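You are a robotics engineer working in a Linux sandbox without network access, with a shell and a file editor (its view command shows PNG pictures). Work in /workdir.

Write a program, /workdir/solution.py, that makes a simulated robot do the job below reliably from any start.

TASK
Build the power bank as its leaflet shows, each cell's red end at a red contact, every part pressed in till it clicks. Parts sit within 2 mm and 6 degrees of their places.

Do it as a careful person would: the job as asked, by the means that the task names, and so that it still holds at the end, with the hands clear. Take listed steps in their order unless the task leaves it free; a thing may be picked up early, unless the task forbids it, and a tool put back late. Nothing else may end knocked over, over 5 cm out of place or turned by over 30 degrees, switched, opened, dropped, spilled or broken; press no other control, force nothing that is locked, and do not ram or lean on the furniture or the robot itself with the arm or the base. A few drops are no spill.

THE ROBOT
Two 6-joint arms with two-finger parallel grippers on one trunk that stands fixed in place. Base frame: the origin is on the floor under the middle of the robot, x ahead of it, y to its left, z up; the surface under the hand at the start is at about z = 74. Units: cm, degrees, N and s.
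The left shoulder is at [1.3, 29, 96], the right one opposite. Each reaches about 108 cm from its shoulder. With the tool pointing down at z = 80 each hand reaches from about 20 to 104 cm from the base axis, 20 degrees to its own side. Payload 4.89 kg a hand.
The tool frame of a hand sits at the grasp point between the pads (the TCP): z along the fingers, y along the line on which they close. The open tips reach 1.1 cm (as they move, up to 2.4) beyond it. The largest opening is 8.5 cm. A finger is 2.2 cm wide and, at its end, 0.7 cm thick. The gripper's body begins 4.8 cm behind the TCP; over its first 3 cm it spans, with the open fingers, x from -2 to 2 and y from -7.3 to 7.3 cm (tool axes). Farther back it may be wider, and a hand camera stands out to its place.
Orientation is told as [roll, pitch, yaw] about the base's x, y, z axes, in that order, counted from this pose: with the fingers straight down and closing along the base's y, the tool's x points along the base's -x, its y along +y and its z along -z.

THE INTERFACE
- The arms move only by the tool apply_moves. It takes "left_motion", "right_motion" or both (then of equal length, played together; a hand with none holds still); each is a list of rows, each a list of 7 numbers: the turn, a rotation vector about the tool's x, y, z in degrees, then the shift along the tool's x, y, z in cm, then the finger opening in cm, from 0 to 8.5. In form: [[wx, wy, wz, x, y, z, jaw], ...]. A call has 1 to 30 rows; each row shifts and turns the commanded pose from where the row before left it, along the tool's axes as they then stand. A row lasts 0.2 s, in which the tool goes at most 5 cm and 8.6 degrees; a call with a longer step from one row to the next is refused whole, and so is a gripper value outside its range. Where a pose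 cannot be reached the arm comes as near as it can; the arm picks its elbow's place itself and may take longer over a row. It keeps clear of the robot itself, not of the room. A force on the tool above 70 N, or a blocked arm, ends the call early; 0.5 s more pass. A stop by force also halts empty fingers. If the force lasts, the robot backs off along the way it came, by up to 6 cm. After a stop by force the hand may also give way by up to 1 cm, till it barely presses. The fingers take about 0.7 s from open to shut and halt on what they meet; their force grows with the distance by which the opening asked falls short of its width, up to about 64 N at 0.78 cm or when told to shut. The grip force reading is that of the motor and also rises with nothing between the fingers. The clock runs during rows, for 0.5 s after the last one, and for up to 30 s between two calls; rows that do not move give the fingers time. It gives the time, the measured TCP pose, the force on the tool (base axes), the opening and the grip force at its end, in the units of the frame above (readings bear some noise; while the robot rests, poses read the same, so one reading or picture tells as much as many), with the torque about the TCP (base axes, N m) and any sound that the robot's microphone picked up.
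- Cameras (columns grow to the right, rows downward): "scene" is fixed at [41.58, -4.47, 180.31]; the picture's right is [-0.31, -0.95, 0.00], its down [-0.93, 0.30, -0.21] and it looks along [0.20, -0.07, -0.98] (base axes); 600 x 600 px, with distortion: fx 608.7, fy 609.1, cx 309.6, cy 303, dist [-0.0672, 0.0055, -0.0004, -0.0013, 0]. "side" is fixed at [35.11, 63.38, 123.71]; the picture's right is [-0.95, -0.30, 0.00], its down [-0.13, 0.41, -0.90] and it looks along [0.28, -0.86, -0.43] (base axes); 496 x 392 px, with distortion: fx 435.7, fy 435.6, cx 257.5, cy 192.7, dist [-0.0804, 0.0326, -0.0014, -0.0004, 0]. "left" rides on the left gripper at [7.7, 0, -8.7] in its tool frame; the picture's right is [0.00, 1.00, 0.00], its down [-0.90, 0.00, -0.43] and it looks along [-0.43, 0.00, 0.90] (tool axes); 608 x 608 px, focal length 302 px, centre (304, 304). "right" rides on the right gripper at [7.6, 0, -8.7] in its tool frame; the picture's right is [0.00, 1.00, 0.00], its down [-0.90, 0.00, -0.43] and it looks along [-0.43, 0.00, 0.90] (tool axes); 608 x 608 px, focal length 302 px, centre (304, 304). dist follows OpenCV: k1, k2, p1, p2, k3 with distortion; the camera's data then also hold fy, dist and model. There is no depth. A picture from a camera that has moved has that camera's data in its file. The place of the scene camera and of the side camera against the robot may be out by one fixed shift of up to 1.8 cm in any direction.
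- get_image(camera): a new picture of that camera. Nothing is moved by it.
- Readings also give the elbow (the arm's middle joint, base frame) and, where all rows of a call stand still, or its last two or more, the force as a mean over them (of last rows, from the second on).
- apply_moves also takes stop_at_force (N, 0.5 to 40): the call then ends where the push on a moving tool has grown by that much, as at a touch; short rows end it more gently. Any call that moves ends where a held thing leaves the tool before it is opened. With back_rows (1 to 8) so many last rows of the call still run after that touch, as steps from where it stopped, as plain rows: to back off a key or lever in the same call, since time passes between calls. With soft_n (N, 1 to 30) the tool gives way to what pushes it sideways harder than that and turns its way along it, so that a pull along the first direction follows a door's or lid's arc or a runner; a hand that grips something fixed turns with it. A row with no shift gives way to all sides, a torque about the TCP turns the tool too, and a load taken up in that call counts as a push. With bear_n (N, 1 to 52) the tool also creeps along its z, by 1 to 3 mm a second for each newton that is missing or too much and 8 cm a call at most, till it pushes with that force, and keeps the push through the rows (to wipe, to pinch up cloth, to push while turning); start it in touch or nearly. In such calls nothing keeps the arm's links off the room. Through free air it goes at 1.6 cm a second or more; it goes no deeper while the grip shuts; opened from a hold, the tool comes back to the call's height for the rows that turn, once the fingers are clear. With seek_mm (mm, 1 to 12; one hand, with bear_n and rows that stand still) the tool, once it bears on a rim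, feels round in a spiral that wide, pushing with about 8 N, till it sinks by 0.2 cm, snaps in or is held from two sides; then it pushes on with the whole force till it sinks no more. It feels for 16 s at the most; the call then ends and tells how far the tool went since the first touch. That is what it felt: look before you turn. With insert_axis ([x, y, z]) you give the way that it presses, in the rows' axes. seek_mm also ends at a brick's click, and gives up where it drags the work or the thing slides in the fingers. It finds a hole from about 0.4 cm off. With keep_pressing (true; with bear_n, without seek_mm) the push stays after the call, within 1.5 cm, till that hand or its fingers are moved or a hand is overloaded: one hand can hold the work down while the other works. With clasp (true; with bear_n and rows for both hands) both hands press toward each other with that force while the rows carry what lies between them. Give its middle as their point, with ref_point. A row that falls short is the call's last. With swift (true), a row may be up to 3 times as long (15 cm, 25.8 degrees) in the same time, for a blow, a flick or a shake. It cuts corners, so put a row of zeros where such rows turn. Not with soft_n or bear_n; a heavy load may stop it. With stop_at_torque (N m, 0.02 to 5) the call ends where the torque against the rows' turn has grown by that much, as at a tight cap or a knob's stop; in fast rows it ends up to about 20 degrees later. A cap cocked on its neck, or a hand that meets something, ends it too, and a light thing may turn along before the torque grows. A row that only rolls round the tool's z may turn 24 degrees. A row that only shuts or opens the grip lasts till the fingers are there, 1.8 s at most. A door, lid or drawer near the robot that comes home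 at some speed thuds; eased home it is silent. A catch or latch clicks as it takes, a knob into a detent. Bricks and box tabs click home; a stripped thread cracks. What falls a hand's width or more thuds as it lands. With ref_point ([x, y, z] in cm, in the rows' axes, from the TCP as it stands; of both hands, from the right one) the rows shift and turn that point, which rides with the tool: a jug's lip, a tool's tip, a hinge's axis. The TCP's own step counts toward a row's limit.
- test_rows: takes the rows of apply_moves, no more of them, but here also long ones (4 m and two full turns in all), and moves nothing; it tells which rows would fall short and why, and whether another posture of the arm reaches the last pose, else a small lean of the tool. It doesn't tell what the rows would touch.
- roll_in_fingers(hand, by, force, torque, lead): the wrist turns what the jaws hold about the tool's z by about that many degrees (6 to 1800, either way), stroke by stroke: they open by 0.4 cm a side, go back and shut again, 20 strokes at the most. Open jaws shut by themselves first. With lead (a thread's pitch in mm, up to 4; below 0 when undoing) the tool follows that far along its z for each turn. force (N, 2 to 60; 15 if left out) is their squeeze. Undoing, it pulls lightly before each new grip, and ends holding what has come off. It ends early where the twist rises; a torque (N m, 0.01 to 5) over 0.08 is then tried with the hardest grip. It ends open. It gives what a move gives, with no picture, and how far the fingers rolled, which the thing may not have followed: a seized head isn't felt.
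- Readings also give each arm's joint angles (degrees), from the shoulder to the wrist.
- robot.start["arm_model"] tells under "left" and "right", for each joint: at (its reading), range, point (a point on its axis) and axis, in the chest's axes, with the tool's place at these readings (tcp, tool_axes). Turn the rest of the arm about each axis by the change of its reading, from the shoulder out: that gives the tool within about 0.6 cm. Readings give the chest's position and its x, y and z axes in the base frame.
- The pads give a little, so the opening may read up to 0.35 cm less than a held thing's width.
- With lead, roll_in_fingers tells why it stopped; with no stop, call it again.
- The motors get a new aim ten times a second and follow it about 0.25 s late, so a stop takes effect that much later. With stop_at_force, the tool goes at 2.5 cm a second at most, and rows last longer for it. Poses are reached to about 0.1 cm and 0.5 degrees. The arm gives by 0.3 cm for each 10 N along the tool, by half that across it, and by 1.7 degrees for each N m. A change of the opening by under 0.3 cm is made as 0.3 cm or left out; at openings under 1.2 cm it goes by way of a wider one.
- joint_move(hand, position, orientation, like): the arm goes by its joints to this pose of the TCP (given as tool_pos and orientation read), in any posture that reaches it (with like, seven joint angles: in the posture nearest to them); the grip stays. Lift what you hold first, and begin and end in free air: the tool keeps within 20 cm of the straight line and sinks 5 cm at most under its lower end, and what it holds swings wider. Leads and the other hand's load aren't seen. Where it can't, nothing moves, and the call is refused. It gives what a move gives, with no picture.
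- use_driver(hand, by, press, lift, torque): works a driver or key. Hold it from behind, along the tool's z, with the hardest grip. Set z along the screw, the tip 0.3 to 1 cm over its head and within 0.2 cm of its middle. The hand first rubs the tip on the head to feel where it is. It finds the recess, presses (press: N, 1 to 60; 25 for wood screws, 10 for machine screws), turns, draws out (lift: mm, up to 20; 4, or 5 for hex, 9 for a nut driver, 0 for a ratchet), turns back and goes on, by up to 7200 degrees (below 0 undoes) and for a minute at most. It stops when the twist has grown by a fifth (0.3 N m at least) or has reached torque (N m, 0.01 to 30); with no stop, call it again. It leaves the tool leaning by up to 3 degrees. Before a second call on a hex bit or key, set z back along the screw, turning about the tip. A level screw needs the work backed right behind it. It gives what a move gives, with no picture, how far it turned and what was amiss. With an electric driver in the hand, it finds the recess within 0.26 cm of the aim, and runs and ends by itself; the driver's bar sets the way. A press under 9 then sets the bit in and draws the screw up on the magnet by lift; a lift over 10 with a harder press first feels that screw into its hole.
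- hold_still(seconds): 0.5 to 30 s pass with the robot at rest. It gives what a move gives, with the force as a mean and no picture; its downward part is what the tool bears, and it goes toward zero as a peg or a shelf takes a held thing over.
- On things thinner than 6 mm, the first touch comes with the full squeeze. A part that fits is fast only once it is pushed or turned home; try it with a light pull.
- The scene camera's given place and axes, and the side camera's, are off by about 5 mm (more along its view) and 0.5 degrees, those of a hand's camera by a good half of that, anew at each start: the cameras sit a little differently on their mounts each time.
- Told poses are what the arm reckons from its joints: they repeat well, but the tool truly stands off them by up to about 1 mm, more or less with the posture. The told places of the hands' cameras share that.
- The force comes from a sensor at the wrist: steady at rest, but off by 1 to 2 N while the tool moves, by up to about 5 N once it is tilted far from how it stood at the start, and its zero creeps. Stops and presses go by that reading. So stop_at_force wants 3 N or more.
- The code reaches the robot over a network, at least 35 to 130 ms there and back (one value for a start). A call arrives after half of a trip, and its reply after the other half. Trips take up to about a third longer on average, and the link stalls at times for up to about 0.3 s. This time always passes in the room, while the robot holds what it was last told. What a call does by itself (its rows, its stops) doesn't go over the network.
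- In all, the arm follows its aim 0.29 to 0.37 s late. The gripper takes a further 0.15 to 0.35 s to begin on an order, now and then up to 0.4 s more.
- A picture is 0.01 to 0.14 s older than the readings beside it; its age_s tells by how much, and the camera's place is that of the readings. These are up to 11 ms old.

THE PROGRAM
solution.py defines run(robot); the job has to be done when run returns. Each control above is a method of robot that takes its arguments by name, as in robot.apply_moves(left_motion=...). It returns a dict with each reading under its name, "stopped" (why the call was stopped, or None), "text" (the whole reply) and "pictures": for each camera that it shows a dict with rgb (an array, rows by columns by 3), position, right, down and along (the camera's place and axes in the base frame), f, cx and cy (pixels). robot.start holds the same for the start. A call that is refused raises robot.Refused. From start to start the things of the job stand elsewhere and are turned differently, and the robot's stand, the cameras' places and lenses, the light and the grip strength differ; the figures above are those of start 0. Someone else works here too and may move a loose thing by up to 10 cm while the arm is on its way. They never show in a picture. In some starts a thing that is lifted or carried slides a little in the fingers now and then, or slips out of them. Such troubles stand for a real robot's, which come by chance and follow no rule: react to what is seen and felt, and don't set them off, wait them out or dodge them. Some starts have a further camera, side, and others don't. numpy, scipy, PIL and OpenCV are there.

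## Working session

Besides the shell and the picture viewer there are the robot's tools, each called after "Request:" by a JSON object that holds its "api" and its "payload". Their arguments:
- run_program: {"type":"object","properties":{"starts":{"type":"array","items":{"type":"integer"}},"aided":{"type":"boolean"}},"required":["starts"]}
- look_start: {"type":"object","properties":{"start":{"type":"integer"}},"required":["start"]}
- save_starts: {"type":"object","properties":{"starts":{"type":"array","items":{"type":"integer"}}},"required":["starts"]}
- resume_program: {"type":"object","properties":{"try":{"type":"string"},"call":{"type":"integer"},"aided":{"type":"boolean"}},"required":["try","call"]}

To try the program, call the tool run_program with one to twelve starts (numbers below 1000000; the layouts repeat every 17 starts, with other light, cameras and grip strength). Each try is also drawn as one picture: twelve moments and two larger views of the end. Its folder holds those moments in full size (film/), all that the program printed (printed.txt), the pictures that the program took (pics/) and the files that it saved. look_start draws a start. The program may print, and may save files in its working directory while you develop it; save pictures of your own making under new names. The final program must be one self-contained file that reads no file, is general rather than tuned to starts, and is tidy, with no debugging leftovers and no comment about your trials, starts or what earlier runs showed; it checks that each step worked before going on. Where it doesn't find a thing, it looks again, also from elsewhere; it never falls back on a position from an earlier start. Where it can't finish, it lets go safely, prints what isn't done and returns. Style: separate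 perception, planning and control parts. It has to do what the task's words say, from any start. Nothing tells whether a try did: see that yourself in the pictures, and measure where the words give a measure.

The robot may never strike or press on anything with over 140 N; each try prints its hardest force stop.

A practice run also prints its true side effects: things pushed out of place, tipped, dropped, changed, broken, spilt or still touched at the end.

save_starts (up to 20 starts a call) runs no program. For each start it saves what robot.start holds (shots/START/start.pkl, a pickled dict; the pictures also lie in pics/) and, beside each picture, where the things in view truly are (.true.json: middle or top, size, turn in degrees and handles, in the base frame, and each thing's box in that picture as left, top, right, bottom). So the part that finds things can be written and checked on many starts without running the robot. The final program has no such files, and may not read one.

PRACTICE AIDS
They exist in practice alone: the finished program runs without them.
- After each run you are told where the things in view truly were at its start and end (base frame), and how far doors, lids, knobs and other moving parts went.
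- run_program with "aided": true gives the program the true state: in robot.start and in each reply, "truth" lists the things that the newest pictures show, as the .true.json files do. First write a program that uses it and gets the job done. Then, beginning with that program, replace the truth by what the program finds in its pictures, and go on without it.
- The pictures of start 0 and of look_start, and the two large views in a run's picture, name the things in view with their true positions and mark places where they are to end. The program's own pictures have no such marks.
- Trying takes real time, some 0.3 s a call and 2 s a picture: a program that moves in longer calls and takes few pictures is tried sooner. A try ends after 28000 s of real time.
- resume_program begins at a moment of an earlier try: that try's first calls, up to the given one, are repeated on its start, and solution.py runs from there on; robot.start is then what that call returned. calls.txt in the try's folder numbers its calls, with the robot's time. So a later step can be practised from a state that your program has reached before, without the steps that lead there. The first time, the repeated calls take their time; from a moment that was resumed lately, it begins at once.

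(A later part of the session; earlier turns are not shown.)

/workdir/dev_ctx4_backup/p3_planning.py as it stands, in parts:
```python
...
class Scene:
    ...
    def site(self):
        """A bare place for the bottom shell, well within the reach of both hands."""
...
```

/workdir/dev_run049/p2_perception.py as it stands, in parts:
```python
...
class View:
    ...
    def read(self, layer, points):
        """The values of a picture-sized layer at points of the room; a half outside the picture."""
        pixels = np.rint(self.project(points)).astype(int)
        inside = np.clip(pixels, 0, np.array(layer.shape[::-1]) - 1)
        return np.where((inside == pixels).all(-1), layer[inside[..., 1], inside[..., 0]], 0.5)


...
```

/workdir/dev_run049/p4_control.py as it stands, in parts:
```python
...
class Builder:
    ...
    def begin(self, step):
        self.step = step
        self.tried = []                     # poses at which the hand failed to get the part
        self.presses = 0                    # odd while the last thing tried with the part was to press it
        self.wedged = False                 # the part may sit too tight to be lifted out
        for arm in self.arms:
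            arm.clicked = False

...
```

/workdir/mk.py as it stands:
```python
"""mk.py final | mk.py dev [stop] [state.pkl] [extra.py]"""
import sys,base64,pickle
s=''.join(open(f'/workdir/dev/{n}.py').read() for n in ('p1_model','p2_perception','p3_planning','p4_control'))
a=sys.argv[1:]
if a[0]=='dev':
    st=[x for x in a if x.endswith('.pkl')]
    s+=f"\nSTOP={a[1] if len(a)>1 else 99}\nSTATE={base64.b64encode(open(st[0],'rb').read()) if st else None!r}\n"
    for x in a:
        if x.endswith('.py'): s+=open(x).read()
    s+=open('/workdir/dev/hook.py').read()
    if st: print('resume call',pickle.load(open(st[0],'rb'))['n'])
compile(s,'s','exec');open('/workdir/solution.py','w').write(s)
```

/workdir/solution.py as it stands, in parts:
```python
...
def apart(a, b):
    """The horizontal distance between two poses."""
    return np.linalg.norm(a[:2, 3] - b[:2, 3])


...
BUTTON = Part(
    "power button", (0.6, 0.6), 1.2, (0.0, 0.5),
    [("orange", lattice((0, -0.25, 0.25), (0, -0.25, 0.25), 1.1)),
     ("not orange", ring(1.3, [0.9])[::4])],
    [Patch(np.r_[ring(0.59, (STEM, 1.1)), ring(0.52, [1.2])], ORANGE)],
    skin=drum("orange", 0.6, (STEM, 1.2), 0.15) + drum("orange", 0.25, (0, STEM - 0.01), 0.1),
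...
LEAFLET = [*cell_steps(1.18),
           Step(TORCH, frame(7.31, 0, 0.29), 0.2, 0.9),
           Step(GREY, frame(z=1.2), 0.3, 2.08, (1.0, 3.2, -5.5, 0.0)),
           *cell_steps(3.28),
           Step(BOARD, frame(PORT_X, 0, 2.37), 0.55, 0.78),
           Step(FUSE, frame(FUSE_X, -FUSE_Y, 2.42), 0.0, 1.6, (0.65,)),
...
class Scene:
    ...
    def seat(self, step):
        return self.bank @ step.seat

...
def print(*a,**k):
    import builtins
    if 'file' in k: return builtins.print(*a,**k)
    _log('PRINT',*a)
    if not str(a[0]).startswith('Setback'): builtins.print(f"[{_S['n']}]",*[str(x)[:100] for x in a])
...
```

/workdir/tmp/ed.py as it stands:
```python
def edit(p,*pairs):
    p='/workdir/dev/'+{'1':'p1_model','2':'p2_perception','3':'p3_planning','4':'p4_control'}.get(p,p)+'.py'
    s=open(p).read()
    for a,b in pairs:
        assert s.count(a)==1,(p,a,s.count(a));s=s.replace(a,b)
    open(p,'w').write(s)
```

```bash
cd /workdir/tmp; cat > e100.py <<'EOF'
from ed import edit
edit('3',("if (33 < site[0, 3] < 61 and","if (37 < site[0, 3] < 61 and"))
edit('4',
("""        self.surveys = 0
        self.begin(None)
""","""        self.surveys = 0
        self.flaws = []                     # what is amiss with parts that were left in their seats
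        self.begin(None)
"""),
("""        print(f"The {part.name} is pressed down to its depth, but no click was heard.")
""","""        self.flaws.append(f"the {part.name} is pressed down to its depth, but no click was heard")
"""),
("""                print(f"The {part.name} has clicked but seems {10 * apart(pose, scene.seat(step)):.0f} mm off its place.")
""","""                self.flaws.append(f"the {part.name} seems {10 * apart(pose, scene.seat(step)):.0f} mm off its place")
"""),
("""    missing = [step.part.name for step in LEAFLET if step not in builder.scene.done]
    print("Not fitted: " + ", ".join(missing) if missing else "The power bank is built; every part clicked in.")
""","""    undone = builder.flaws + [f"no {step.part.name} is in its seat" for step in LEAFLET if step not in builder.scene.done]
    print("Not done: " + "; ".join(undone) if undone else "The power bank is built; every part clicked in.")
"""))
EOF
python3 e100.py; cd ..; sed -i 's/f"no {step.part.name} is in its seat"/f"a {step.part.name} is not fitted"/' dev/p4_control.py; tail -18 dev/p4_control.py; python3 mk.py final; awk 'length>130' solution.py; python3 -m pyflakes solution.py 2>&1 | head; wc solution.py; cat dev/p2_perception.py | head -330
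```

```text
        if self.arm.load:
            self.persist(lambda: self.arm.load and self.lay_aside(0))
        self.arm.jaw = 8.5
        self.park(self.arm)


def run(robot):
    builder = Builder(robot)
    try:
        builder.build()
    except (Setback, robot.Refused) as reason:
        print(f"Giving up: {reason}")
    try:
        builder.finish()
    except (Setback, robot.Refused) as reason:
        print(f"The hands may not be clear: {reason}")
    undone = builder.flaws + [f"a {step.part.name} is not fitted" for step in LEAFLET if step not in builder.scene.done]
    print("Not done: " + "; ".join(undone) if undone else "The power bank is built; every part clicked in.")
    scale = ([0, 6, 15, 75, 90, 105, 125], [0, 0.5, 5, 5, 2, 4, 12]) if part is BUTTON else ([0, 50, 70, 95, 115], [0, 2, 4, 4, 12])
python3.13: No module named pyflakes
  2412  15184 124039 solution.py


# =================================================================== Perception

class Eye:
    """What is known about one hand camera: the table's colour in it and the error of its mount."""

    def __init__(self):
        self.white = None
        self.correction = np.eye(4)


def ramp(value, low, high):
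    return np.clip((value - low) / (high - low), 0, 1)


def hidden(origin, points, solids):
    """Which points lie behind one of the solids, seen from this origin."""
    behind = np.zeros(np.shape(points)[:-1], bool)
    for pose, box in solids:
        back = inverse(pose)
        start = carry(back, origin)
        ray = carry(back, points) - start
        ray[np.abs(ray) < 1e-9] = 1e-9
        first, second = (box[0] - start) / ray, (box[1] - start) / ray
        enter, leave = np.minimum(first, second).max(-1), np.maximum(first, second).min(-1)
        behind |= (enter < leave) & (enter < 1) & (leave > 0)
    return behind


class View:
    """One picture of a hand camera, with colours relative to the table's."""

    def __init__(self, picture, eye, hand, opening, table, load=()):
        self.eye, self.hand, self.load = eye, hand, load
        left, _, right = np.linalg.svd(np.array([picture[k] for k in ("right", "down", "along")], float).T)
        self.told = frame(*picture["position"])
        self.told[:3, :3] = left @ right
        self.distance = self.told[2, 3] - table
        self.focal, self.centre = picture["f"], np.array([picture["cx"], picture["cy"]]) - 0.5
        self.rgb = picture["rgb"].astype(np.float32) + 8
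        if eye.white is None:
            eye.white = np.median(self.rgb[:len(self.rgb) // 2].reshape(-1, 3), axis=0)
        self.image = self.rgb / eye.white
        self.hand_solids = [(hand, box + [[-0.1], [0.1]]) for box in hand_blocks(opening)]
        self.maps = {}

    @property
    def camera(self):
        return self.told @ self.eye.correction

    def project(self, points, nudge=np.eye(4)):
        local = carry(inverse(self.camera @ nudge), points)
        return self.focal * local[..., :2] / np.maximum(local[..., 2:], 0.1) + self.centre

    def cast(self, pixels, level):
        """Where the rays through these pixels meet a level plane."""
        camera = self.camera
        rays = np.c_[(pixels - self.centre) / self.focal, np.ones(len(pixels))] @ camera[:3, :3].T
        return camera[:3, 3] + rays * (level - camera[2, 3]) / np.minimum(rays[:, 2:], -0.05)

    def sees(self, points, solids=()):
        """Which points lie in the picture and behind neither the hand nor one of the solids."""
        pixels = self.project(points)
        inside = np.all((pixels > 3) & (pixels < np.array(self.image.shape[1::-1]) - 4), axis=-1)
        return inside & ~hidden(self.camera[:3, 3], points, [*self.hand_solids, *solids])

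    def tinted(self, tint):
        if tint not in self.maps:
            self.maps[tint] = cv2.GaussianBlur(self.image @ np.float32(tint), (0, 0), 0.6)
        return self.maps[tint]

    def colour(self, name):
        """How much each pixel has this colour, from 0 to 1."""
        if name.startswith("not "):
            return 1 - self.colour(name[4:])
        if name not in self.maps:
            smooth = cv2.GaussianBlur(self.image, (0, 0), 0.6)
            r, b = (np.log(smooth[..., k] / smooth[..., 1]) for k in (0, 2))
            shine = np.log(smooth.mean(-1))
            plain = ramp(np.maximum(abs(r), abs(b)), 0.3, 0.15)
            hollow, groove, ridge = (
                cv2.morphologyEx(shine, kind, np.ones((int(size * self.focal / self.distance) | 1,) * 2, np.uint8))
                for kind, size in ((cv2.MORPH_BLACKHAT, 4.5), (cv2.MORPH_BLACKHAT, 0.6), (cv2.MORPH_TOPHAT, 0.6)))
            self.maps.update(
                shine=shine, plain=plain, bare=plain * ramp(abs(shine + 0.12), 0.36, 0.28),
                floor=ramp(np.maximum(r, -b), 0.25, 0.15) * ramp(shine, -0.6, -0.4),
                paper=plain * ramp(shine, 0.15, 0.3) * ramp(r - b, 0.0, 0.05),
                whitish=0.7 + 0.3 * ramp(shine, 0.2, 0.5), greyish=1 - 0.3 * ramp(shine, 0.2, 0.5),
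                red=ramp(r, 0.4, 0.7) * ramp(b, -0.6, -0.4),
                reddish=ramp(r, 0.1, 0.3) * ramp(b, -0.6, -0.4),
                green=ramp(r, -0.15, -0.35) * ramp(b, -0.1, -0.25),
                teal=ramp(r, -0.25, -0.5) * ramp(b, -0.25, -0.12),
                orange=ramp(r, 0.25, 0.45) * ramp(b, -0.4, -0.6),
                yellow=ramp(b, -0.35, -0.65) * ramp(r, -0.15, 0.0) * ramp(r, 0.55, 0.4),
                yellowish=ramp(b, -0.2, -0.4) * ramp(r, -0.45, -0.2),
                light=ramp(shine, 0.0, 0.3), dark=ramp(shine, -0.1, -0.4), dim=ramp(shine, 0.3, 0.0),
                pale=plain * ramp(shine, 0.0, 0.25), black=ramp(hollow, 0.25, 0.5) * ramp(shine, 0.0, -0.3),
                white=plain * ramp(shine, -0.3, -0.05) * ramp(r - b, 0.03, 0.08), shaded=ramp(hollow, 0.1, 0.35),
                metal=0.35 + 0.65 * plain * ramp(np.maximum(ridge, groove), 0.06, 0.2), any=np.full_like(shine, 0.5),
                smoked=ramp(hollow, 0.25, 0.45) * ramp(abs(r - 0.12), 0.45, 0.3) * ramp(b, -0.3, -0.15))
        return self.maps[name]

    def read(self, layer, points):
        """The values of a picture-sized layer at points of the room; a half outside the picture."""
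        pixels = np.rint(self.project(points)).astype(int)
        inside = np.clip(pixels, 0, np.array(layer.shape[::-1]) - 1)
        return np.where((inside == pixels).all(-1), layer[inside[..., 1], inside[..., 0]], 0.5)


def spot(view, part, lies, allowed):
    """Rough poses of a part in one view, judged by its colours, as (score, pose), best first.

    `lies` are poses that give the heights and tilts to be tried.
    `allowed` tells for points of the room whether the part may be seen there.
    """
    colour, points = part.signature[0]
    anchor = points[0]
    rows, columns = np.nonzero(view.colour(colour) > 0.5)
    yaws = np.arange(0, 360 / len(part.turns), min(15, 25 // part.half[0]))
    pitch = np.clip(part.half[1] / 5, 0.15, 0.2 if anchor[1] else 0.5)
    found = []
    for index, lie in enumerate(lies):
        spins = np.array([(frame(yaw=yaw) @ lie)[:3, :3] for yaw in yaws])
        places = view.cast(np.c_[columns, rows].astype(float), carry(lie, anchor)[2])
        places = places[np.unique(np.rint(places[:, :2] / pitch), axis=0, return_index=True)[1]]
        places = places[allowed(places)]
        pairs = np.indices((len(places), len(yaws))).reshape(2, -1).T
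        score = np.ones(len(pairs))
        for colour, points in part.signature:
            offsets = np.einsum("kij,nj->kni", spins, points - anchor)
            score *= view.read(view.colour(colour), places[pairs[:, 0], None] + offsets[pairs[:, 1]]).mean(-1)
            pairs, score = pairs[score > 0.3], score[score > 0.3]
        origins = places[pairs[:, 0]] - (spins @ anchor)[pairs[:, 1]]
        found.append(np.c_[score, origins[:, :2], np.full(len(score), index), yaws[pairs[:, 1]]])
    found, results = np.concatenate(found), []
    while len(found):
        best = found[np.argmax(found[:, 0])]
        turn = wrapped((found[:, 4] - best[4]) * len(part.turns)) / len(part.turns)
        near = np.linalg.norm(found[:, 1:3] - best[1:3], axis=1) < max(1.0, part.half[1])
        near &= (abs(turn) < 40) & (found[:, 3] == best[3])
        crest = near & (found[:, 0] > 0.9 * best[0])
        results.append((best[0], frame(*found[crest, 1:3].mean(0), 0, best[4] + turn[crest].mean()) @ lies[int(best[3])]))
        found = found[~near]
    return results


def spot_by_edges(views, part, lie, radius, solids):
    """Rough poses, level and near this one, at which the views show the four edges of a part's top, as (score, pose).

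    It doesn't matter which side of an edge is the lighter one.
    """
    grain = 0.1
    middle = round((radius + part.half[0] + 0.7) / grain)
    ticks = grain * np.arange(-middle, middle + 1)
    plane, size = carry(lie, lattice(ticks, ticks, part.top)), (len(ticks), len(ticks))
    plans = [np.where(view.sees(plane, solids), map_coordinates(view.colour("shine"), view.project(plane).T[::-1], order=1),
                      np.nan).reshape(size) for view in views]
    plans, found = cv2.GaussianBlur(np.dstack(plans), (5, 5), 0.9), []
    for yaw in np.arange(0, 180, 1.5 if part.is_shell else 5):
        turned = cv2.warpAffine(plans, cv2.getRotationMatrix2D((middle, middle), -yaw, 1), size, borderValue=[np.nan] * 3)
        slopes, sides = np.abs(np.gradient(turned, axis=(0, 1))), []
        for axis in (0, 1):
            edges = ramp(slopes[axis] - 1.5 * slopes[1 - axis], 0.004, 0.025)
            edges = np.nansum(edges, -1) / np.maximum(np.isfinite(edges).sum(-1), 2)
            edges = uniform_filter1d(edges, round(1.7 * part.half[1 - axis] / grain), 1 - axis)
            sides += [np.roll(edges, round(side * part.half[axis] / grain), axis) for side in (-1, 1)]
        score = np.abs(np.prod(sides, 0)) ** 0.25
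        x, y = np.unravel_index(np.argmax(score), size)
        found.append((score[x, y], lie @ frame(yaw=yaw) @ frame(ticks[x], ticks[y])))
    return found


class Outline:
    """Points on the edges of a part that one view should show, with the picture's contrast across them."""
    SPACING, STEP = 3.0, 0.5

    def __init__(self, view, part, pose, solids, reach):
        self.view, self.reach = view, reach
        pieces = [self.trace(pose, patch, index) for index, patch in enumerate(part.patches)]
        points, normals, patches = (np.concatenate(column) for column in zip(*pieces))
        seen = view.sees(carry(pose, points), [*solids, *((pose, wall) for wall in part.walls)])
        self.points, self.normals, self.patch = points[seen], normals[seen], patches[seen]
        self.pixels = view.project(carry(pose, self.points))
        self.weight = np.array([patch.weight for patch in part.patches])[self.patch]
        self.offsets = np.arange(-reach, reach + 0.01, self.STEP)
        self.drop = np.zeros((len(self.points), len(self.offsets)))
        for tint in {patch.tint for patch in part.patches}:
            own = np.array([patch.tint == tint for patch in part.patches])[self.patch]
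            self.drop[own] = self.profile(view.tinted(tint), own)
        self.contrast = np.maximum(self.drop, 0) / (np.abs(self.drop) + 0.06)

    def trace(self, pose, patch, index):
        pixels = self.view.project(carry(pose, patch.points))
        hull = cv2.convexHull(np.float32(pixels), returnPoints=False)[:, 0]
        start, span = patch.points[hull], patch.points[np.roll(hull, -1)] - patch.points[hull]
        run = pixels[np.roll(hull, -1)] - pixels[hull]
        length = np.maximum(np.linalg.norm(run, axis=1), 1e-6)
        normal = np.c_[run[:, 1], -run[:, 0]] / length[:, None]
        if patch.along is not None:
            length = length * (np.abs(span).argmax(1) == patch.along)
        ends = np.cumsum(np.minimum(length, 600))
        stations = np.arange(self.SPACING / 2, ends[-1], self.SPACING)
        edge = np.searchsorted(ends, stations)
        share = 1 - (ends[edge] - stations) / np.minimum(length[edge], 600)
        return start[edge] + span[edge] * share[:, None], normal[edge], np.full(len(edge), index)

    def profile(self, layer, own):
        """How much the layer falls outward, at each offset from the points."""
        pixels, normals = self.pixels[own, None, None], self.normals[own, None, None]
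        across = np.arange(-self.reach - 1, self.reach + 1.01, self.STEP)[:, None, None]
        spots = pixels + normals * across + normals[..., ::-1] * [-1, 1] * np.array([[-1], [0], [1]])
        values = map_coordinates(layer, [spots[..., 1], spots[..., 0]], order=1, mode="nearest").mean(-1)
        return values[:, :-4] - values[:, 4:]

    def outward(self, pose, nudge=np.eye(4)):
        """How far the points lie outward of where they were traced, with the part at this pose."""
        return np.sum((self.view.project(carry(pose, self.points), nudge) - self.pixels) * self.normals, axis=1)

    def edges(self):
        """For each point the offset of the nearest clear edge and how far it can be trusted."""
        index = np.argmax(self.drop * np.exp(-(self.offsets / self.reach) ** 2), axis=1)
        index = np.clip(index, 1, len(self.offsets) - 2)
        rows = np.arange(len(index))
        for _ in range(2):
            before, here, after = (self.drop[rows, index + k] for k in (-1, 0, 1))
            index = np.clip(index + (after > here) - ((before > here) & (after <= here)), 1, len(self.offsets) - 2)
        before, here, after = (self.drop[rows, index + k] for k in (-1, 0, 1))
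        peak = (here >= before) & (here >= after)
        fine = 0.5 * (after - before) / np.maximum(2 * here - before - after, 1e-9) * peak
        return self.offsets[index] + fine * self.STEP, peak * self.contrast[rows, index] ** 2 * self.weight

    def support(self):
        """The share of the outline that the picture bears out."""
        if len(self.points) < 8:
            return 0.0
        offset, trust = self.edges()
        return float(np.sum(np.sqrt(trust * self.weight) * ramp(abs(offset), 2.0, 1.0)) / self.weight.sum())


def lock_on(view, part, pose, solids, shift, turn):
    """The pose within `shift` and `turn` of the given one whose outline meets the most edges."""
    scale = view.focal / np.linalg.norm(view.camera[:3, 3] - pose[:3, 3])
    radius = np.hypot(*part.half)
    grain = max(1.0, shift * scale / 12)
    reach = np.ceil(1.3 * scale * (shift + radius * np.radians(turn)) + 2)
    outline = Outline(view, part, pose, solids, reach)
    if len(outline.points) < 8:
        return pose
    keep = slice(None, None, len(outline.points) // 400 + 1)
    slopes = np.array([outline.outward(pose @ frame(*step)) / 0.01
                       for step in ((0.01, 0, 0, 0), (0, 0.01, 0, 0), (0, 0, 0, 0.01))])[:, keep]
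    shifts = np.linspace(-shift, shift, 2 * int(np.ceil(shift * scale / grain)) + 1)
    turns = np.linspace(-turn, turn, 2 * int(np.ceil(np.radians(turn) * radius * scale / grain / 1.5)) + 1)
    strength = np.maximum(outline.drop, 0) / (np.abs(outline.drop) + 0.2) * outline.weight[:, None]
    strength = maximum_filter1d(strength[keep], 2 * int(grain) + 1, axis=1)
    trials = lattice(shifts, shifts, turns)
    index = np.clip(np.rint((trials @ slopes + reach) / Outline.STEP).astype(int), 0, strength.shape[1] - 1)
    votes = strength[np.arange(len(strength)), index].sum(1)
    x, y, yaw = trials[np.argmax(votes * (1 - 0.03 * np.sum((trials / [shift, shift, turn + 1e-6]) ** 2, axis=1)))]
    return pose @ frame(x, y, 0, yaw)


def adjust(outlines, pose, prior, spread, mount_spread=None):
    """The pose that lays the outlines on their edges, given a prior with this spread along its six axes.

    With `mount_spread` the camera's mount is corrected too. Each patch may be a little larger or smaller.
    """
    spread = np.r_[spread, mount_spread if mount_spread is not None else []]
    offset, trust = (np.concatenate(column) for column in zip(*(outline.edges() for outline in outlines)))
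    patch = np.concatenate([outline.patch for outline in outlines])
    growth = np.eye(patch.max() + 1)[patch]

    def outward(motion):
        nudge = twist(motion[6:]) if len(motion) > 6 else np.eye(4)
        return np.concatenate([outline.outward(pose @ twist(motion), nudge) for outline in outlines])

    count = len(spread)
    start = outward(np.zeros(count))
    slopes = np.c_[np.array([(outward(0.01 * axis) - start) / 0.01 for axis in np.eye(count)]).T, growth]
    stiffness = 1 / np.r_[spread, np.full(growth.shape[1], 0.5)] ** 2
    strain = np.zeros(len(stiffness))
    strain[:6] = untwist(inverse(prior) @ pose)
    if count > 6:
        strain[6:12] = untwist(outlines[0].view.eye.correction)
    step = np.zeros(len(stiffness))
    for tolerance in (50, 4, 2, 1, 0.7, 0.5, 0.5):
        weight = 0.5 * trust / (1 + ((offset - start - slopes @ step) / tolerance) ** 2)
        normal = slopes.T @ (slopes * weight[:, None]) + np.diag(stiffness)
        step = np.linalg.solve(normal, slopes.T @ (weight * (offset - start)) - stiffness * strain)
    if count > 6:
        outlines[0].view.eye.correction = outlines[0].view.eye.correction @ twist(step[6:12])
    return pose @ twist(step)


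def measure(part, sightings, prior, spread, mount_spread=None):
    """Fits one pose to several (view, rough pose, solids); returns it and the support in each view."""
    pose, poses = sightings[0][1], [rough for _, rough, _ in sightings]
    for reach in (3.5, 3.0, 2.5, 2.5):
        outlines = [Outline(view, part, at, solids, reach) for (view, _, solids), at in zip(sightings, poses)]
        if sum(len(outline.points) for outline in outlines) < 8:
            return pose, [0.0] * len(sightings)
        pose = adjust(outlines, pose, prior, spread, mount_spread)
        poses = [pose] * len(sightings)
    return pose, [Outline(view, part, pose, solids, 2.5).support() for view, _, solids in sightings]


# How far a part may be from where it is expected, along and about its own axes.
FLAT = np.array([1, 1, 0.02, 0.05, 0.05, 10])       # level at a known height
STANDING = np.array([1, 1, 0.1, 0.2, 0.1, 10])      # level at about a known height
LYING = np.array([1, 1, 0.3, 3, 6, 10])             # as it happens to lie
FALLEN = np.array([1, 1, 1, 10, 10, 10])            # on top of other things
HANDED = np.array([0.3, 0.3, 0.3, 1, 1, 1])         # in the other hand
HELD = np.array([0.5, 0.1, 0.08, 0.5, 1.5, 1])      # between the fingers
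MOUNTED = np.array([0.3, 0.3, 0.5, 0.4, 0.4, 0.4])  # the same for a camera on its hand


def follow(part, pose, views, spread, solids=lambda view: (), shift=0.9, turn=4):
    """Measures a part that is near this pose in all the views; returns its pose and the support in each."""
    turn = turn if len(part.turns) <= 2 else 0
    sightings = [(view, lock_on(view, part, pose, solids(view), shift, turn), solids(view)) for view in views]
    return measure(part, sightings, pose, spread)


def align_eye(views, rough):
    """Corrects a camera's mount so that its views show the bottom shell on the table; returns its pose or None."""
    eye = views[0].eye
    fits = [(0.6, eye.correction, None)]
    for depth in (-0.7, 0, 0.7):
        eye.correction = frame(z=depth)
```

```bash
cd /workdir/tmp; cat > e101.py <<'EOF'
from ed import edit
edit('3',("""    scale = ([0, 6, 15, 75, 90, 105, 125], [0, 0.5, 5, 5, 2, 4, 12]) if part is BUTTON else ([0, 50, 70, 95, 115], [0, 2, 4, 4, 12])
""","""    scale = (([0, 6, 15, 75, 90, 105, 125], [0, 0.5, 5, 5, 2, 4, 12]) if part is BUTTON
             else ([0, 50, 70, 95, 115], [0, 2, 4, 4, 12]))
"""))
EOF
python3 e101.py; cd ..; python3 mk.py final; awk 'length>130' solution.py; sed -n 330,647p dev/p2_perception.py; python3 - <<'EOF'
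import ast,re,collections
s=open('/workdir/solution.py').read()
t=ast.parse(s)
names=[n.name for n in ast.walk(t) if isinstance(n,(ast.FunctionDef,ast.ClassDef))]+[x.id for n in t.body if isinstance(n,ast.Assign) for tg in n.targets for x in ast.walk(tg) if isinstance(x,ast.Name)]
for n in ast.walk(t):
    if isinstance(n,(ast.Import,ast.ImportFrom)): names+=[a.asname or a.name for a in n.names]
print('unused',[n for n in set(names) if len(re.findall(r'\b'+n+r'\b',s))<2])
EOF
```

```text
        eye.correction = frame(z=depth)
        sightings = [(view, lock_on(view, WHITE, rough, (), 1.2, 4), ()) for view in views]
        pose, support = measure(WHITE, sightings, rough, STANDING, MOUNTED)
        fits.append((min(support), eye.correction, levelled(pose)))
    _, eye.correction, pose = max(fits, key=lambda fit: fit[0])
    return pose


def button_at_rest(pose, views, table):
    """The button stands on its stem or its face, or on the table lies on its rim, with or without the stem's help.

    Its outline hardly tells which end is up, but only its face is evenly lit.
    """
    cap, tilt = carry(pose, BUTTON.skin.core), tilt_of(pose)
    top = cap + np.concatenate([ring(radius, [0.3]) for radius in (0.1, 0.2, 0.3, 0.38)])
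    shading = [view.read(view.colour("shine"), top).std() for view in views]
    if tilt < 45:
        tilt = 0 if min(shading) < 0.03 else 60 if np.median(shading) < 0.13 else 180
    elif tilt > 145 or cap[2] < table + 1.1:
        tilt = (60, 90, tilt, 180)[np.searchsorted((73, 110, 145), tilt)]
    return frame(*cap, np.degrees(np.arctan2(pose[1, 2], pose[0, 2])), tilt) @ frame(*-BUTTON.skin.core)


def at_rest(part, pose, views, table):
    """A measured pose without the errors that the part's roundness and its way of lying rule out."""
    if part is CELL:
        pose = frame(*pose[:3, 3], yaw_of(pose), pitch_of(pose))
    if part is PANE and tilt_of(pose) > 90:
        pose = pose @ frame(z=PANE.top, roll=180)
    if part is BUTTON:
        pose = button_at_rest(pose, views, table)
    if tilt_of(pose) > 4:
        return pose
    height = pose[2, 3] - table
    rest = min(part.rests, key=lambda rest: abs(rest - height))
    near = -0.1 < height - rest < 0.3 if part is CELL else abs(height - rest) < 0.2 + 0.04 * part.half[0]
    return raised(levelled(pose), max(0.5 * (rest - height) * near, -part.bottom - height))


def fit_alone(view, part, rough, spread):
    """Measures a spotted part in the one view; returns its pose and the support."""
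    pose = lock_on(view, part, rough, (), 0.7, min(30, 30 / part.half[0]) if len(part.turns) <= 2 else 0)
    pose, (support,) = measure(part, [(view, pose, ())], pose, spread)
    return pose, support


def sight(view, part, room, solids=(), tries=8):
    """The parts of one kind that a view shows lying level, as (quality, pose), best first."""
    results, lies = [], [frame(z=room.table + rest) for rest in part.rests]
    for score, rough in spot(view, part, lies, lambda at: room.holds(at) & view.sees(at, solids))[:tries]:
        pose, support = fit_alone(view, part, rough, FLAT)
        results.append((score * support, pose))
    return distinct(results, np.add(part.half, 0.7))


def distinct(results, cluster):
    """The best of each cluster of sightings."""
    kept = []
    for quality, pose in sorted(results, key=lambda result: -result[0]):
        if all(np.any(np.abs(carry(inverse(other), pose[:3, 3])[:2]) > cluster) for _, other in kept):
            kept.append((quality, pose))
    return kept


def beside_cap(points, sight):
    """Which points of the button add to its outline along each line of sight: the cap's, and the stem's beside it."""
    crossing = points[:, :2] + (STEM - points[:, 2:]) * sight[:, None, :2] / (sight[:, None, 2:] + 1e-9)
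    return (points[:, 2] >= STEM) | (np.linalg.norm(crossing, axis=-1) > BUTTON.half[0])


class Evidence:
    """What one view says for and against a part's colours, apart from where those are known to be anyway."""

    def __init__(self, view, part, known=(), solids=()):
        self.view, self.part, self.skin, self.solids = view, part, part.skin, solids
        names, self.index = np.unique(part.skin.colours, return_inverse=True)
        self.layers = np.array([2 * view.colour(name) - 1 for name in names], np.float32)
        hand = [(None, carry(pose, lattice(*box.T))) for pose, box in view.hand_solids]
        for colour, points in [*known, *hand]:
            hull = cv2.convexHull(np.rint(np.clip(view.project(points), -2000, 2000)).astype(np.int32))
            for name, layer in zip(names, self.layers):
                if colour in (None, name):
                    mask = cv2.dilate(cv2.fillConvexPoly(np.zeros(layer.shape, np.uint8), hull, 1), None) > 0
                    layer[mask] = 0 if colour is None else np.minimum(layer[mask], 0)
        self.layers[:, [0, -1]] = self.layers[:, :, [0, -1]] = 0
        self.blurred = self.layers
        self.telling = [not name.startswith("not ") for name in names]

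    def smooth(self, layer, size):
        return cv2.GaussianBlur(layer, (0, 0), size * self.view.focal / self.view.distance)

    def blur(self, size):
        self.blurred = np.array([self.smooth(layer, size) for layer in self.layers])

    def presence(self, places):
        """How much the picture around these places looks like the part."""
        layer = np.maximum(self.layers[self.index[0]], 0.8 * self.layers[self.telling].max(0) - 0.2)
        seen = self.view.sees(places, self.solids)
        return np.where(seen, self.view.read(self.smooth(layer, 0.5 * self.skin.radius), places), -0.4)

    def judge(self, poses):
        """For each of these poses the area of the part that the picture bears out, and the area that it would show."""
        local = np.float32(inverse(self.view.camera) @ poses)
        spins, places = local[:, :3, :3].transpose(0, 2, 1), local[:, None, :3, 3]
        points = np.float32(self.skin.points) @ spins + places
        sight = -(spins @ places.transpose(0, 2, 1))[..., 0] / np.linalg.norm(places, axis=-1)
        shown = np.maximum(sight @ np.float32(self.skin.normals.T), 0) * (self.skin.colours != "any")
        if self.part is BUTTON:
            shown *= beside_cap(self.skin.points, sight)
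        pixels = self.view.focal * points[..., :2] / points[..., 2:] + np.float32(self.view.centre + 0.5)
        pixels = np.clip(pixels, 0, np.float32(self.layers.shape[:0:-1]) - 1).astype(int)
        return np.sum(shown * self.blurred[self.index, pixels[..., 1], pixels[..., 0]], 1), shown.sum(1)


def unlike(poses, core, count):
    """Of poses in their order of merit the first ones that differ in place or attitude."""
    middles, spins, kept = poses[:, :3, :3] @ core + poses[:, :3, 3], poses[:, :3, :3].reshape(-1, 9), []
    free = np.ones(len(poses), bool)
    while free.any() and len(kept) < count:
        kept.append(np.argmax(free))
        free &= (spins @ spins[kept[-1]] < 2.7) | (np.linalg.norm(middles - middles[kept[-1]], axis=1) > 1.2)
    return kept


def find_any_way(part, clues, middle, floor):
    """The pose of a part that lies in any way with its middle near this place, as (quality, pose).

    Many attitudes are tried, and ever fewer of them improved by chance steps that get ever smaller.
    """
    chance, skin = np.random.default_rng(0), part.skin
    poses = np.tile(np.eye(4), (1500, 1, 1))
    poses[:, :3, :3] = Rotation.random(len(poses), random_state=0).as_matrix()
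    poses[:, :3, 3] = middle - poses[:, :3, :3] @ skin.core
    for step, count in zip(np.geomspace(0.2 * skin.radius + 0.1, 0.012, 18), np.geomspace(150, 1, 18)):
        for clue in clues:
            clue.blur(max(0.5 * step, 0.04))
        moves = np.tile(np.eye(4), (max(1, 2000 // len(poses)), 1, 1, 1)).repeat(len(poses), 1)
        moves = moves.reshape(-1, 4, 4)
        turns = Rotation.from_rotvec(chance.normal(0, 0.6 * step / skin.radius, (len(moves), 3))).as_matrix()
        moves[:, :3, :3] = turns
        moves[:, :3, 3] = skin.core - turns @ skin.core + chance.normal(0, 0.5 * step, (len(moves), 3))
        moves[:len(poses)] = np.eye(4)
        poses = (poses @ moves.reshape(-1, len(poses), 4, 4)).reshape(-1, 4, 4)
        lowest = np.min(poses[:, 2, :3] @ skin.points.T, 1) + poses[:, 2, 3]
        poses[:, 2, 3] += np.maximum(floor - lowest, 0)
        proof, area = np.sum([clue.judge(poses) for clue in clues], 0)
        order = np.argsort(-proof)
        kept = order[unlike(poses[order], skin.core, count)]
        poses = poses[kept]
    return proof[kept[0]] / area[kept[0]], poses[0]


def likely_places(part, clues, near, radius, room, count=4):
    """The places around a point at which all the views look most like the part."""
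    ticks = np.arange(-radius, radius, 0.3)
    places = lattice(ticks + near[0], ticks + near[1], room.table + np.arange(0.3, 6.5, 0.4))
    places = places[room.holds(places)]
    score = np.mean([clue.presence(places) for clue in clues], 0) - np.linalg.norm((places - near)[:, :2], axis=1) / 50
    found = []
    while len(found) < count and score.max() > -0.7:
        found.append(places[np.argmax(score)])
        score[np.linalg.norm((places - found[-1]) * [1, 1, 0.4], axis=1) < part.skin.radius + 0.3] = -1
    return np.array(found)


def find_right_side_up(part, views, lies, allowed):
    """Poses, near one of these lies, that all the views bear out, as (quality, pose)."""
    def likeness(pose):
        return np.mean([np.prod([view.read(view.colour(colour), carry(pose, points)).mean()
                                 for colour, points in part.signature]) for view in views])

    spotted = [(likeness(rough), rough, view) for view in views for _, rough in spot(view, part, lies, allowed)[:300]]
    results = []
    for _, rough, view in sorted(spotted, key=lambda result: -result[0])[:14]:
        pose, _ = fit_alone(view, part, rough, FALLEN * [1, 1, 0.02, 1, 1, 1] if part.is_shell else FLAT)
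        pose, support = follow(part, pose, views, FALLEN)
        results.append((np.mean(support) if min(support) > 0.4 else 0, pose))
    return [(quality, pose) for quality, pose in results if quality > 0.55]


def find_by_edges(part, views, lies, radius, solids):
    spotted = [result for lie in lies for result in spot_by_edges(views, part, lie, radius, solids)]
    return [(score, rough) for score, rough in distinct(spotted, 1.5) if score > 0.65]


def find_flat_pane(views, lies, radius, solids):
    """The pane mirrors the room, so it is told by its edges; unlike the empty window it hides the display's green."""
    return [(score, follow(PANE, rough, views, FLAT, lambda view: solids, 0.15, 3)[0])
            for score, rough in find_by_edges(PANE, views, lies, radius, solids)
            if all(view.read(view.colour("green"), carry(rough, PANE.surface)).max() < 0.5 for view in views)]


def find_face_down(part, views, near, radius, room, solids):
    """Where the views show the underside of a part that lies on the table or a tray, as (quality, pose)."""
    lies = [frame(*near[:2], room.table + level) for level in ((0,) if part.is_shell else (0, 0.5))]
    inside = lattice(*(np.linspace(-0.8, 0.8, 5) * half for half in part.half), part.top)
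    return [(score, pose @ frame(z=part.top, roll=180)) for score, pose in find_by_edges(part, views, lies, radius, solids)
            if room.holds(pose[:3, 3])
            and np.mean([view.read(view.colour(part.back), carry(pose, inside)) for view in views]) > 0.65]


def fit_any_way(part, clues, place, floor):
    """Measures a part that lies in any way at about this place, in the views that see it; returns (quality, pose)."""
    solids = clues[0].solids
    seeing = [clue for clue in clues if clue.view.sees(place[None] + (0, 0, 0.3), solids)[0]] or clues
    quality, rough = find_any_way(part, seeing, place, floor)
    quality *= np.sqrt(len(seeing) / len(clues))
    fits = [follow(part, rough @ frame(yaw=turn), [clue.view for clue in seeing], FALLEN, lambda view: solids, 0.4)
            for turn in ((0, 180) if len(part.turns) == 1 else (0,))]
    pose, support = max(fits, key=lambda fit: np.mean(fit[1]))
    return (1.5 * quality, pose) if np.median(support) > 0.6 else (quality * (0.3 if part is PANE else 1), rough)


def find_fallen(part, views, near, radius, room, lies, known, solids):
    """Where the views seem to show a part that lies in any way around a point, as (quality, pose)."""
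    def allowed(points):
        return room.holds(points) & (np.linalg.norm((points - near)[..., :2], axis=-1) < radius + part.half[0])

    if part is PANE:
        results = find_flat_pane(views, [frame(*near[:2]) @ lie for lie in lies], radius, solids)
    else:
        results = find_right_side_up(part, views, lies, allowed) if lies else []
    results = [(1 + quality, pose) for quality, pose in results if room.holds(pose[:3, 3])]
    if part.skin:
        clues = [Evidence(view, part, known(view), solids) for view in views]
        results += [fit_any_way(part, clues, place, room.table - 0.05)
                    for place in likely_places(part, clues, near, radius, room, 2 + int(radius / 5))]
    return [(quality, at_rest(part, pose, views, room.table)) for quality, pose in results if quality > 0.1]


def clutter(views, points):
    """The share of these points on the floor that no view shows to be free and on one surface with the rest."""
    def free(view):
        shine = view.read(view.colour("shine"), points)
        return view.read(view.colour("floor"), points) * ramp(abs(shine - np.median(shine)), 0.35, 0.25)

    return 1 - np.max([free(view) for view in views], 0).mean()


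class Room:
    """The table, the wall on its right, the leaflets that stand at its far side and where it is bare."""
    XS, YS = np.arange(25, 105, 0.5), np.arange(-85, 50, 0.5)
    LEAFLET_LEAN, LEAFLET_HEIGHT = 0.65, 27

    def __init__(self, table):
        self.table, self.wall = table, -85.0
        self.front = np.full(len(self.YS), self.XS[-1])
        self.bare = np.zeros((len(self.XS), len(self.YS)), bool)

    def plan_of(self, views, colour):
        """A map of one colour over the table, each place from the view that is most nearly above it."""
        places = lattice(self.XS, self.YS, self.table).reshape(len(self.XS), len(self.YS), 3)
        values, nearest = np.full(places.shape[:2], np.nan), np.full(places.shape[:2], np.inf)
        for view in views:
            distance = np.linalg.norm(places - view.camera[:3, 3], axis=-1)
            better = view.sees(places) & (distance < nearest)
            values[better], nearest[better] = view.read(view.colour(colour), places[better]), distance[better]
        return values

    def chart(self, views):
        self.bare = self.plan_of(views, "bare") > 0.5
        self.find_wall(self.plan_of(views, "shine"))
        self.find_leaflets(self.plan_of(views, "paper") > 0.5)

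    def is_bare(self, points):
        return self.bare[np.searchsorted(self.XS[:-1], points[:, 0]), np.searchsorted(self.YS[:-1], points[:, 1])]

    def mark(self, pose, box, bare):
        """Notes whether there is only the table under this solid."""
        local = carry(inverse(pose), lattice(self.XS, self.YS, self.table))[:, :2]
        self.bare[np.all((box[0, :2] < local) & (local < box[1, :2]), axis=1).reshape(self.bare.shape)] = bare

    def find_wall(self, shine):
        """The wall is lighter than the table, whose edge runs a little before it."""
        rise = shine[:, :-4] - shine[:, 4:]
        known = np.isfinite(rise)
        share = (rise > 0.1).sum(0) / np.maximum(known.sum(0), 40) * (self.YS[2:-2] < -45)
        if share.max() > 0.6:
            self.wall = self.YS[2:-2][share > 0.9 * share.max()].mean() + 0.25

    def find_leaflets(self, paper):
        """A leaflet stands up, so unlike a pale tray it seems to reach to the far end of the map."""
        paper[self.XS < 70] = False
        paper[:, self.YS < self.wall + 4] = False
        paper = cv2.morphologyEx(np.uint8(paper), cv2.MORPH_CLOSE, np.ones((3, 3), np.uint8))
        _, labels, stats, _ = cv2.connectedComponentsWithStats(paper)
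        far = self.XS[stats[:, cv2.CC_STAT_TOP] + stats[:, cv2.CC_STAT_HEIGHT] - 1] > 96
        sheets = (far & (stats[:, cv2.CC_STAT_AREA] > 100))[labels] & (labels > 0)
        front = np.where(sheets.any(0), self.XS[sheets.argmax(0)], self.XS[-1])
        self.front = maximum_filter1d(minimum_filter1d(front, 31), 25)

    def behind_leaflet(self, points, margin=0.0):
        height = points[..., 2] - self.table
        front = np.interp(points[..., 1], self.YS, self.front)
        return (points[..., 0] + margin > front + self.LEAFLET_LEAN * height) & (height < self.LEAFLET_HEIGHT)

    def by_the_wall(self, pose):
        return pose[1, 3] < self.wall + 22

    def holds(self, points):
        """Whether a loose part can lie at these points."""
        x, y = points[..., 0], points[..., 1]
        return (x > self.XS[0]) & (x < np.interp(y, self.YS, self.front) - 0.5) & (y > self.wall + 1) & (y < 45)


def inventory(views, wanted, room, fixed):
    """Rough poses of the wanted parts, given as {part: how many}, apart from the `fixed` solids.

    The kinds that are easiest to tell come first and are then left out of the search for the others.
    """
    solids, found = list(fixed), {}
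    for part in (COVER, WHITE, GREY, CELL, BOARD, TORCH, BUTTON, DISPLAY, FUSE, PANE):
        if wanted.get(part):
            results = [(quality * (0.75 + 0.25 * ramp(apart(view.camera, pose), 25, 8)), pose) for view in views
                       for quality, pose in sight(view, part, room, solids, 6 + 3 * wanted[part])]
            found[part] = [(quality, pose) for quality, pose in distinct(results, np.add(part.half, 0.7)) if quality > 0.15]
            solids += [(pose, part.box(0.3)) for quality, pose in found[part][:wanted[part]] if quality > 0.3]
    return found
unused ['__add__']
```

```bash
cd /workdir; mkdir -p dev_run050; cp dev/*.py dev_run050/; cp solution.py dev_run050/solution_final.py; md5sum solution.py; grep -n "open(\|pickle\|truth" solution.py
```

```text
ac481c257cd4f60d2db9c121ade2efda  solution.py
```

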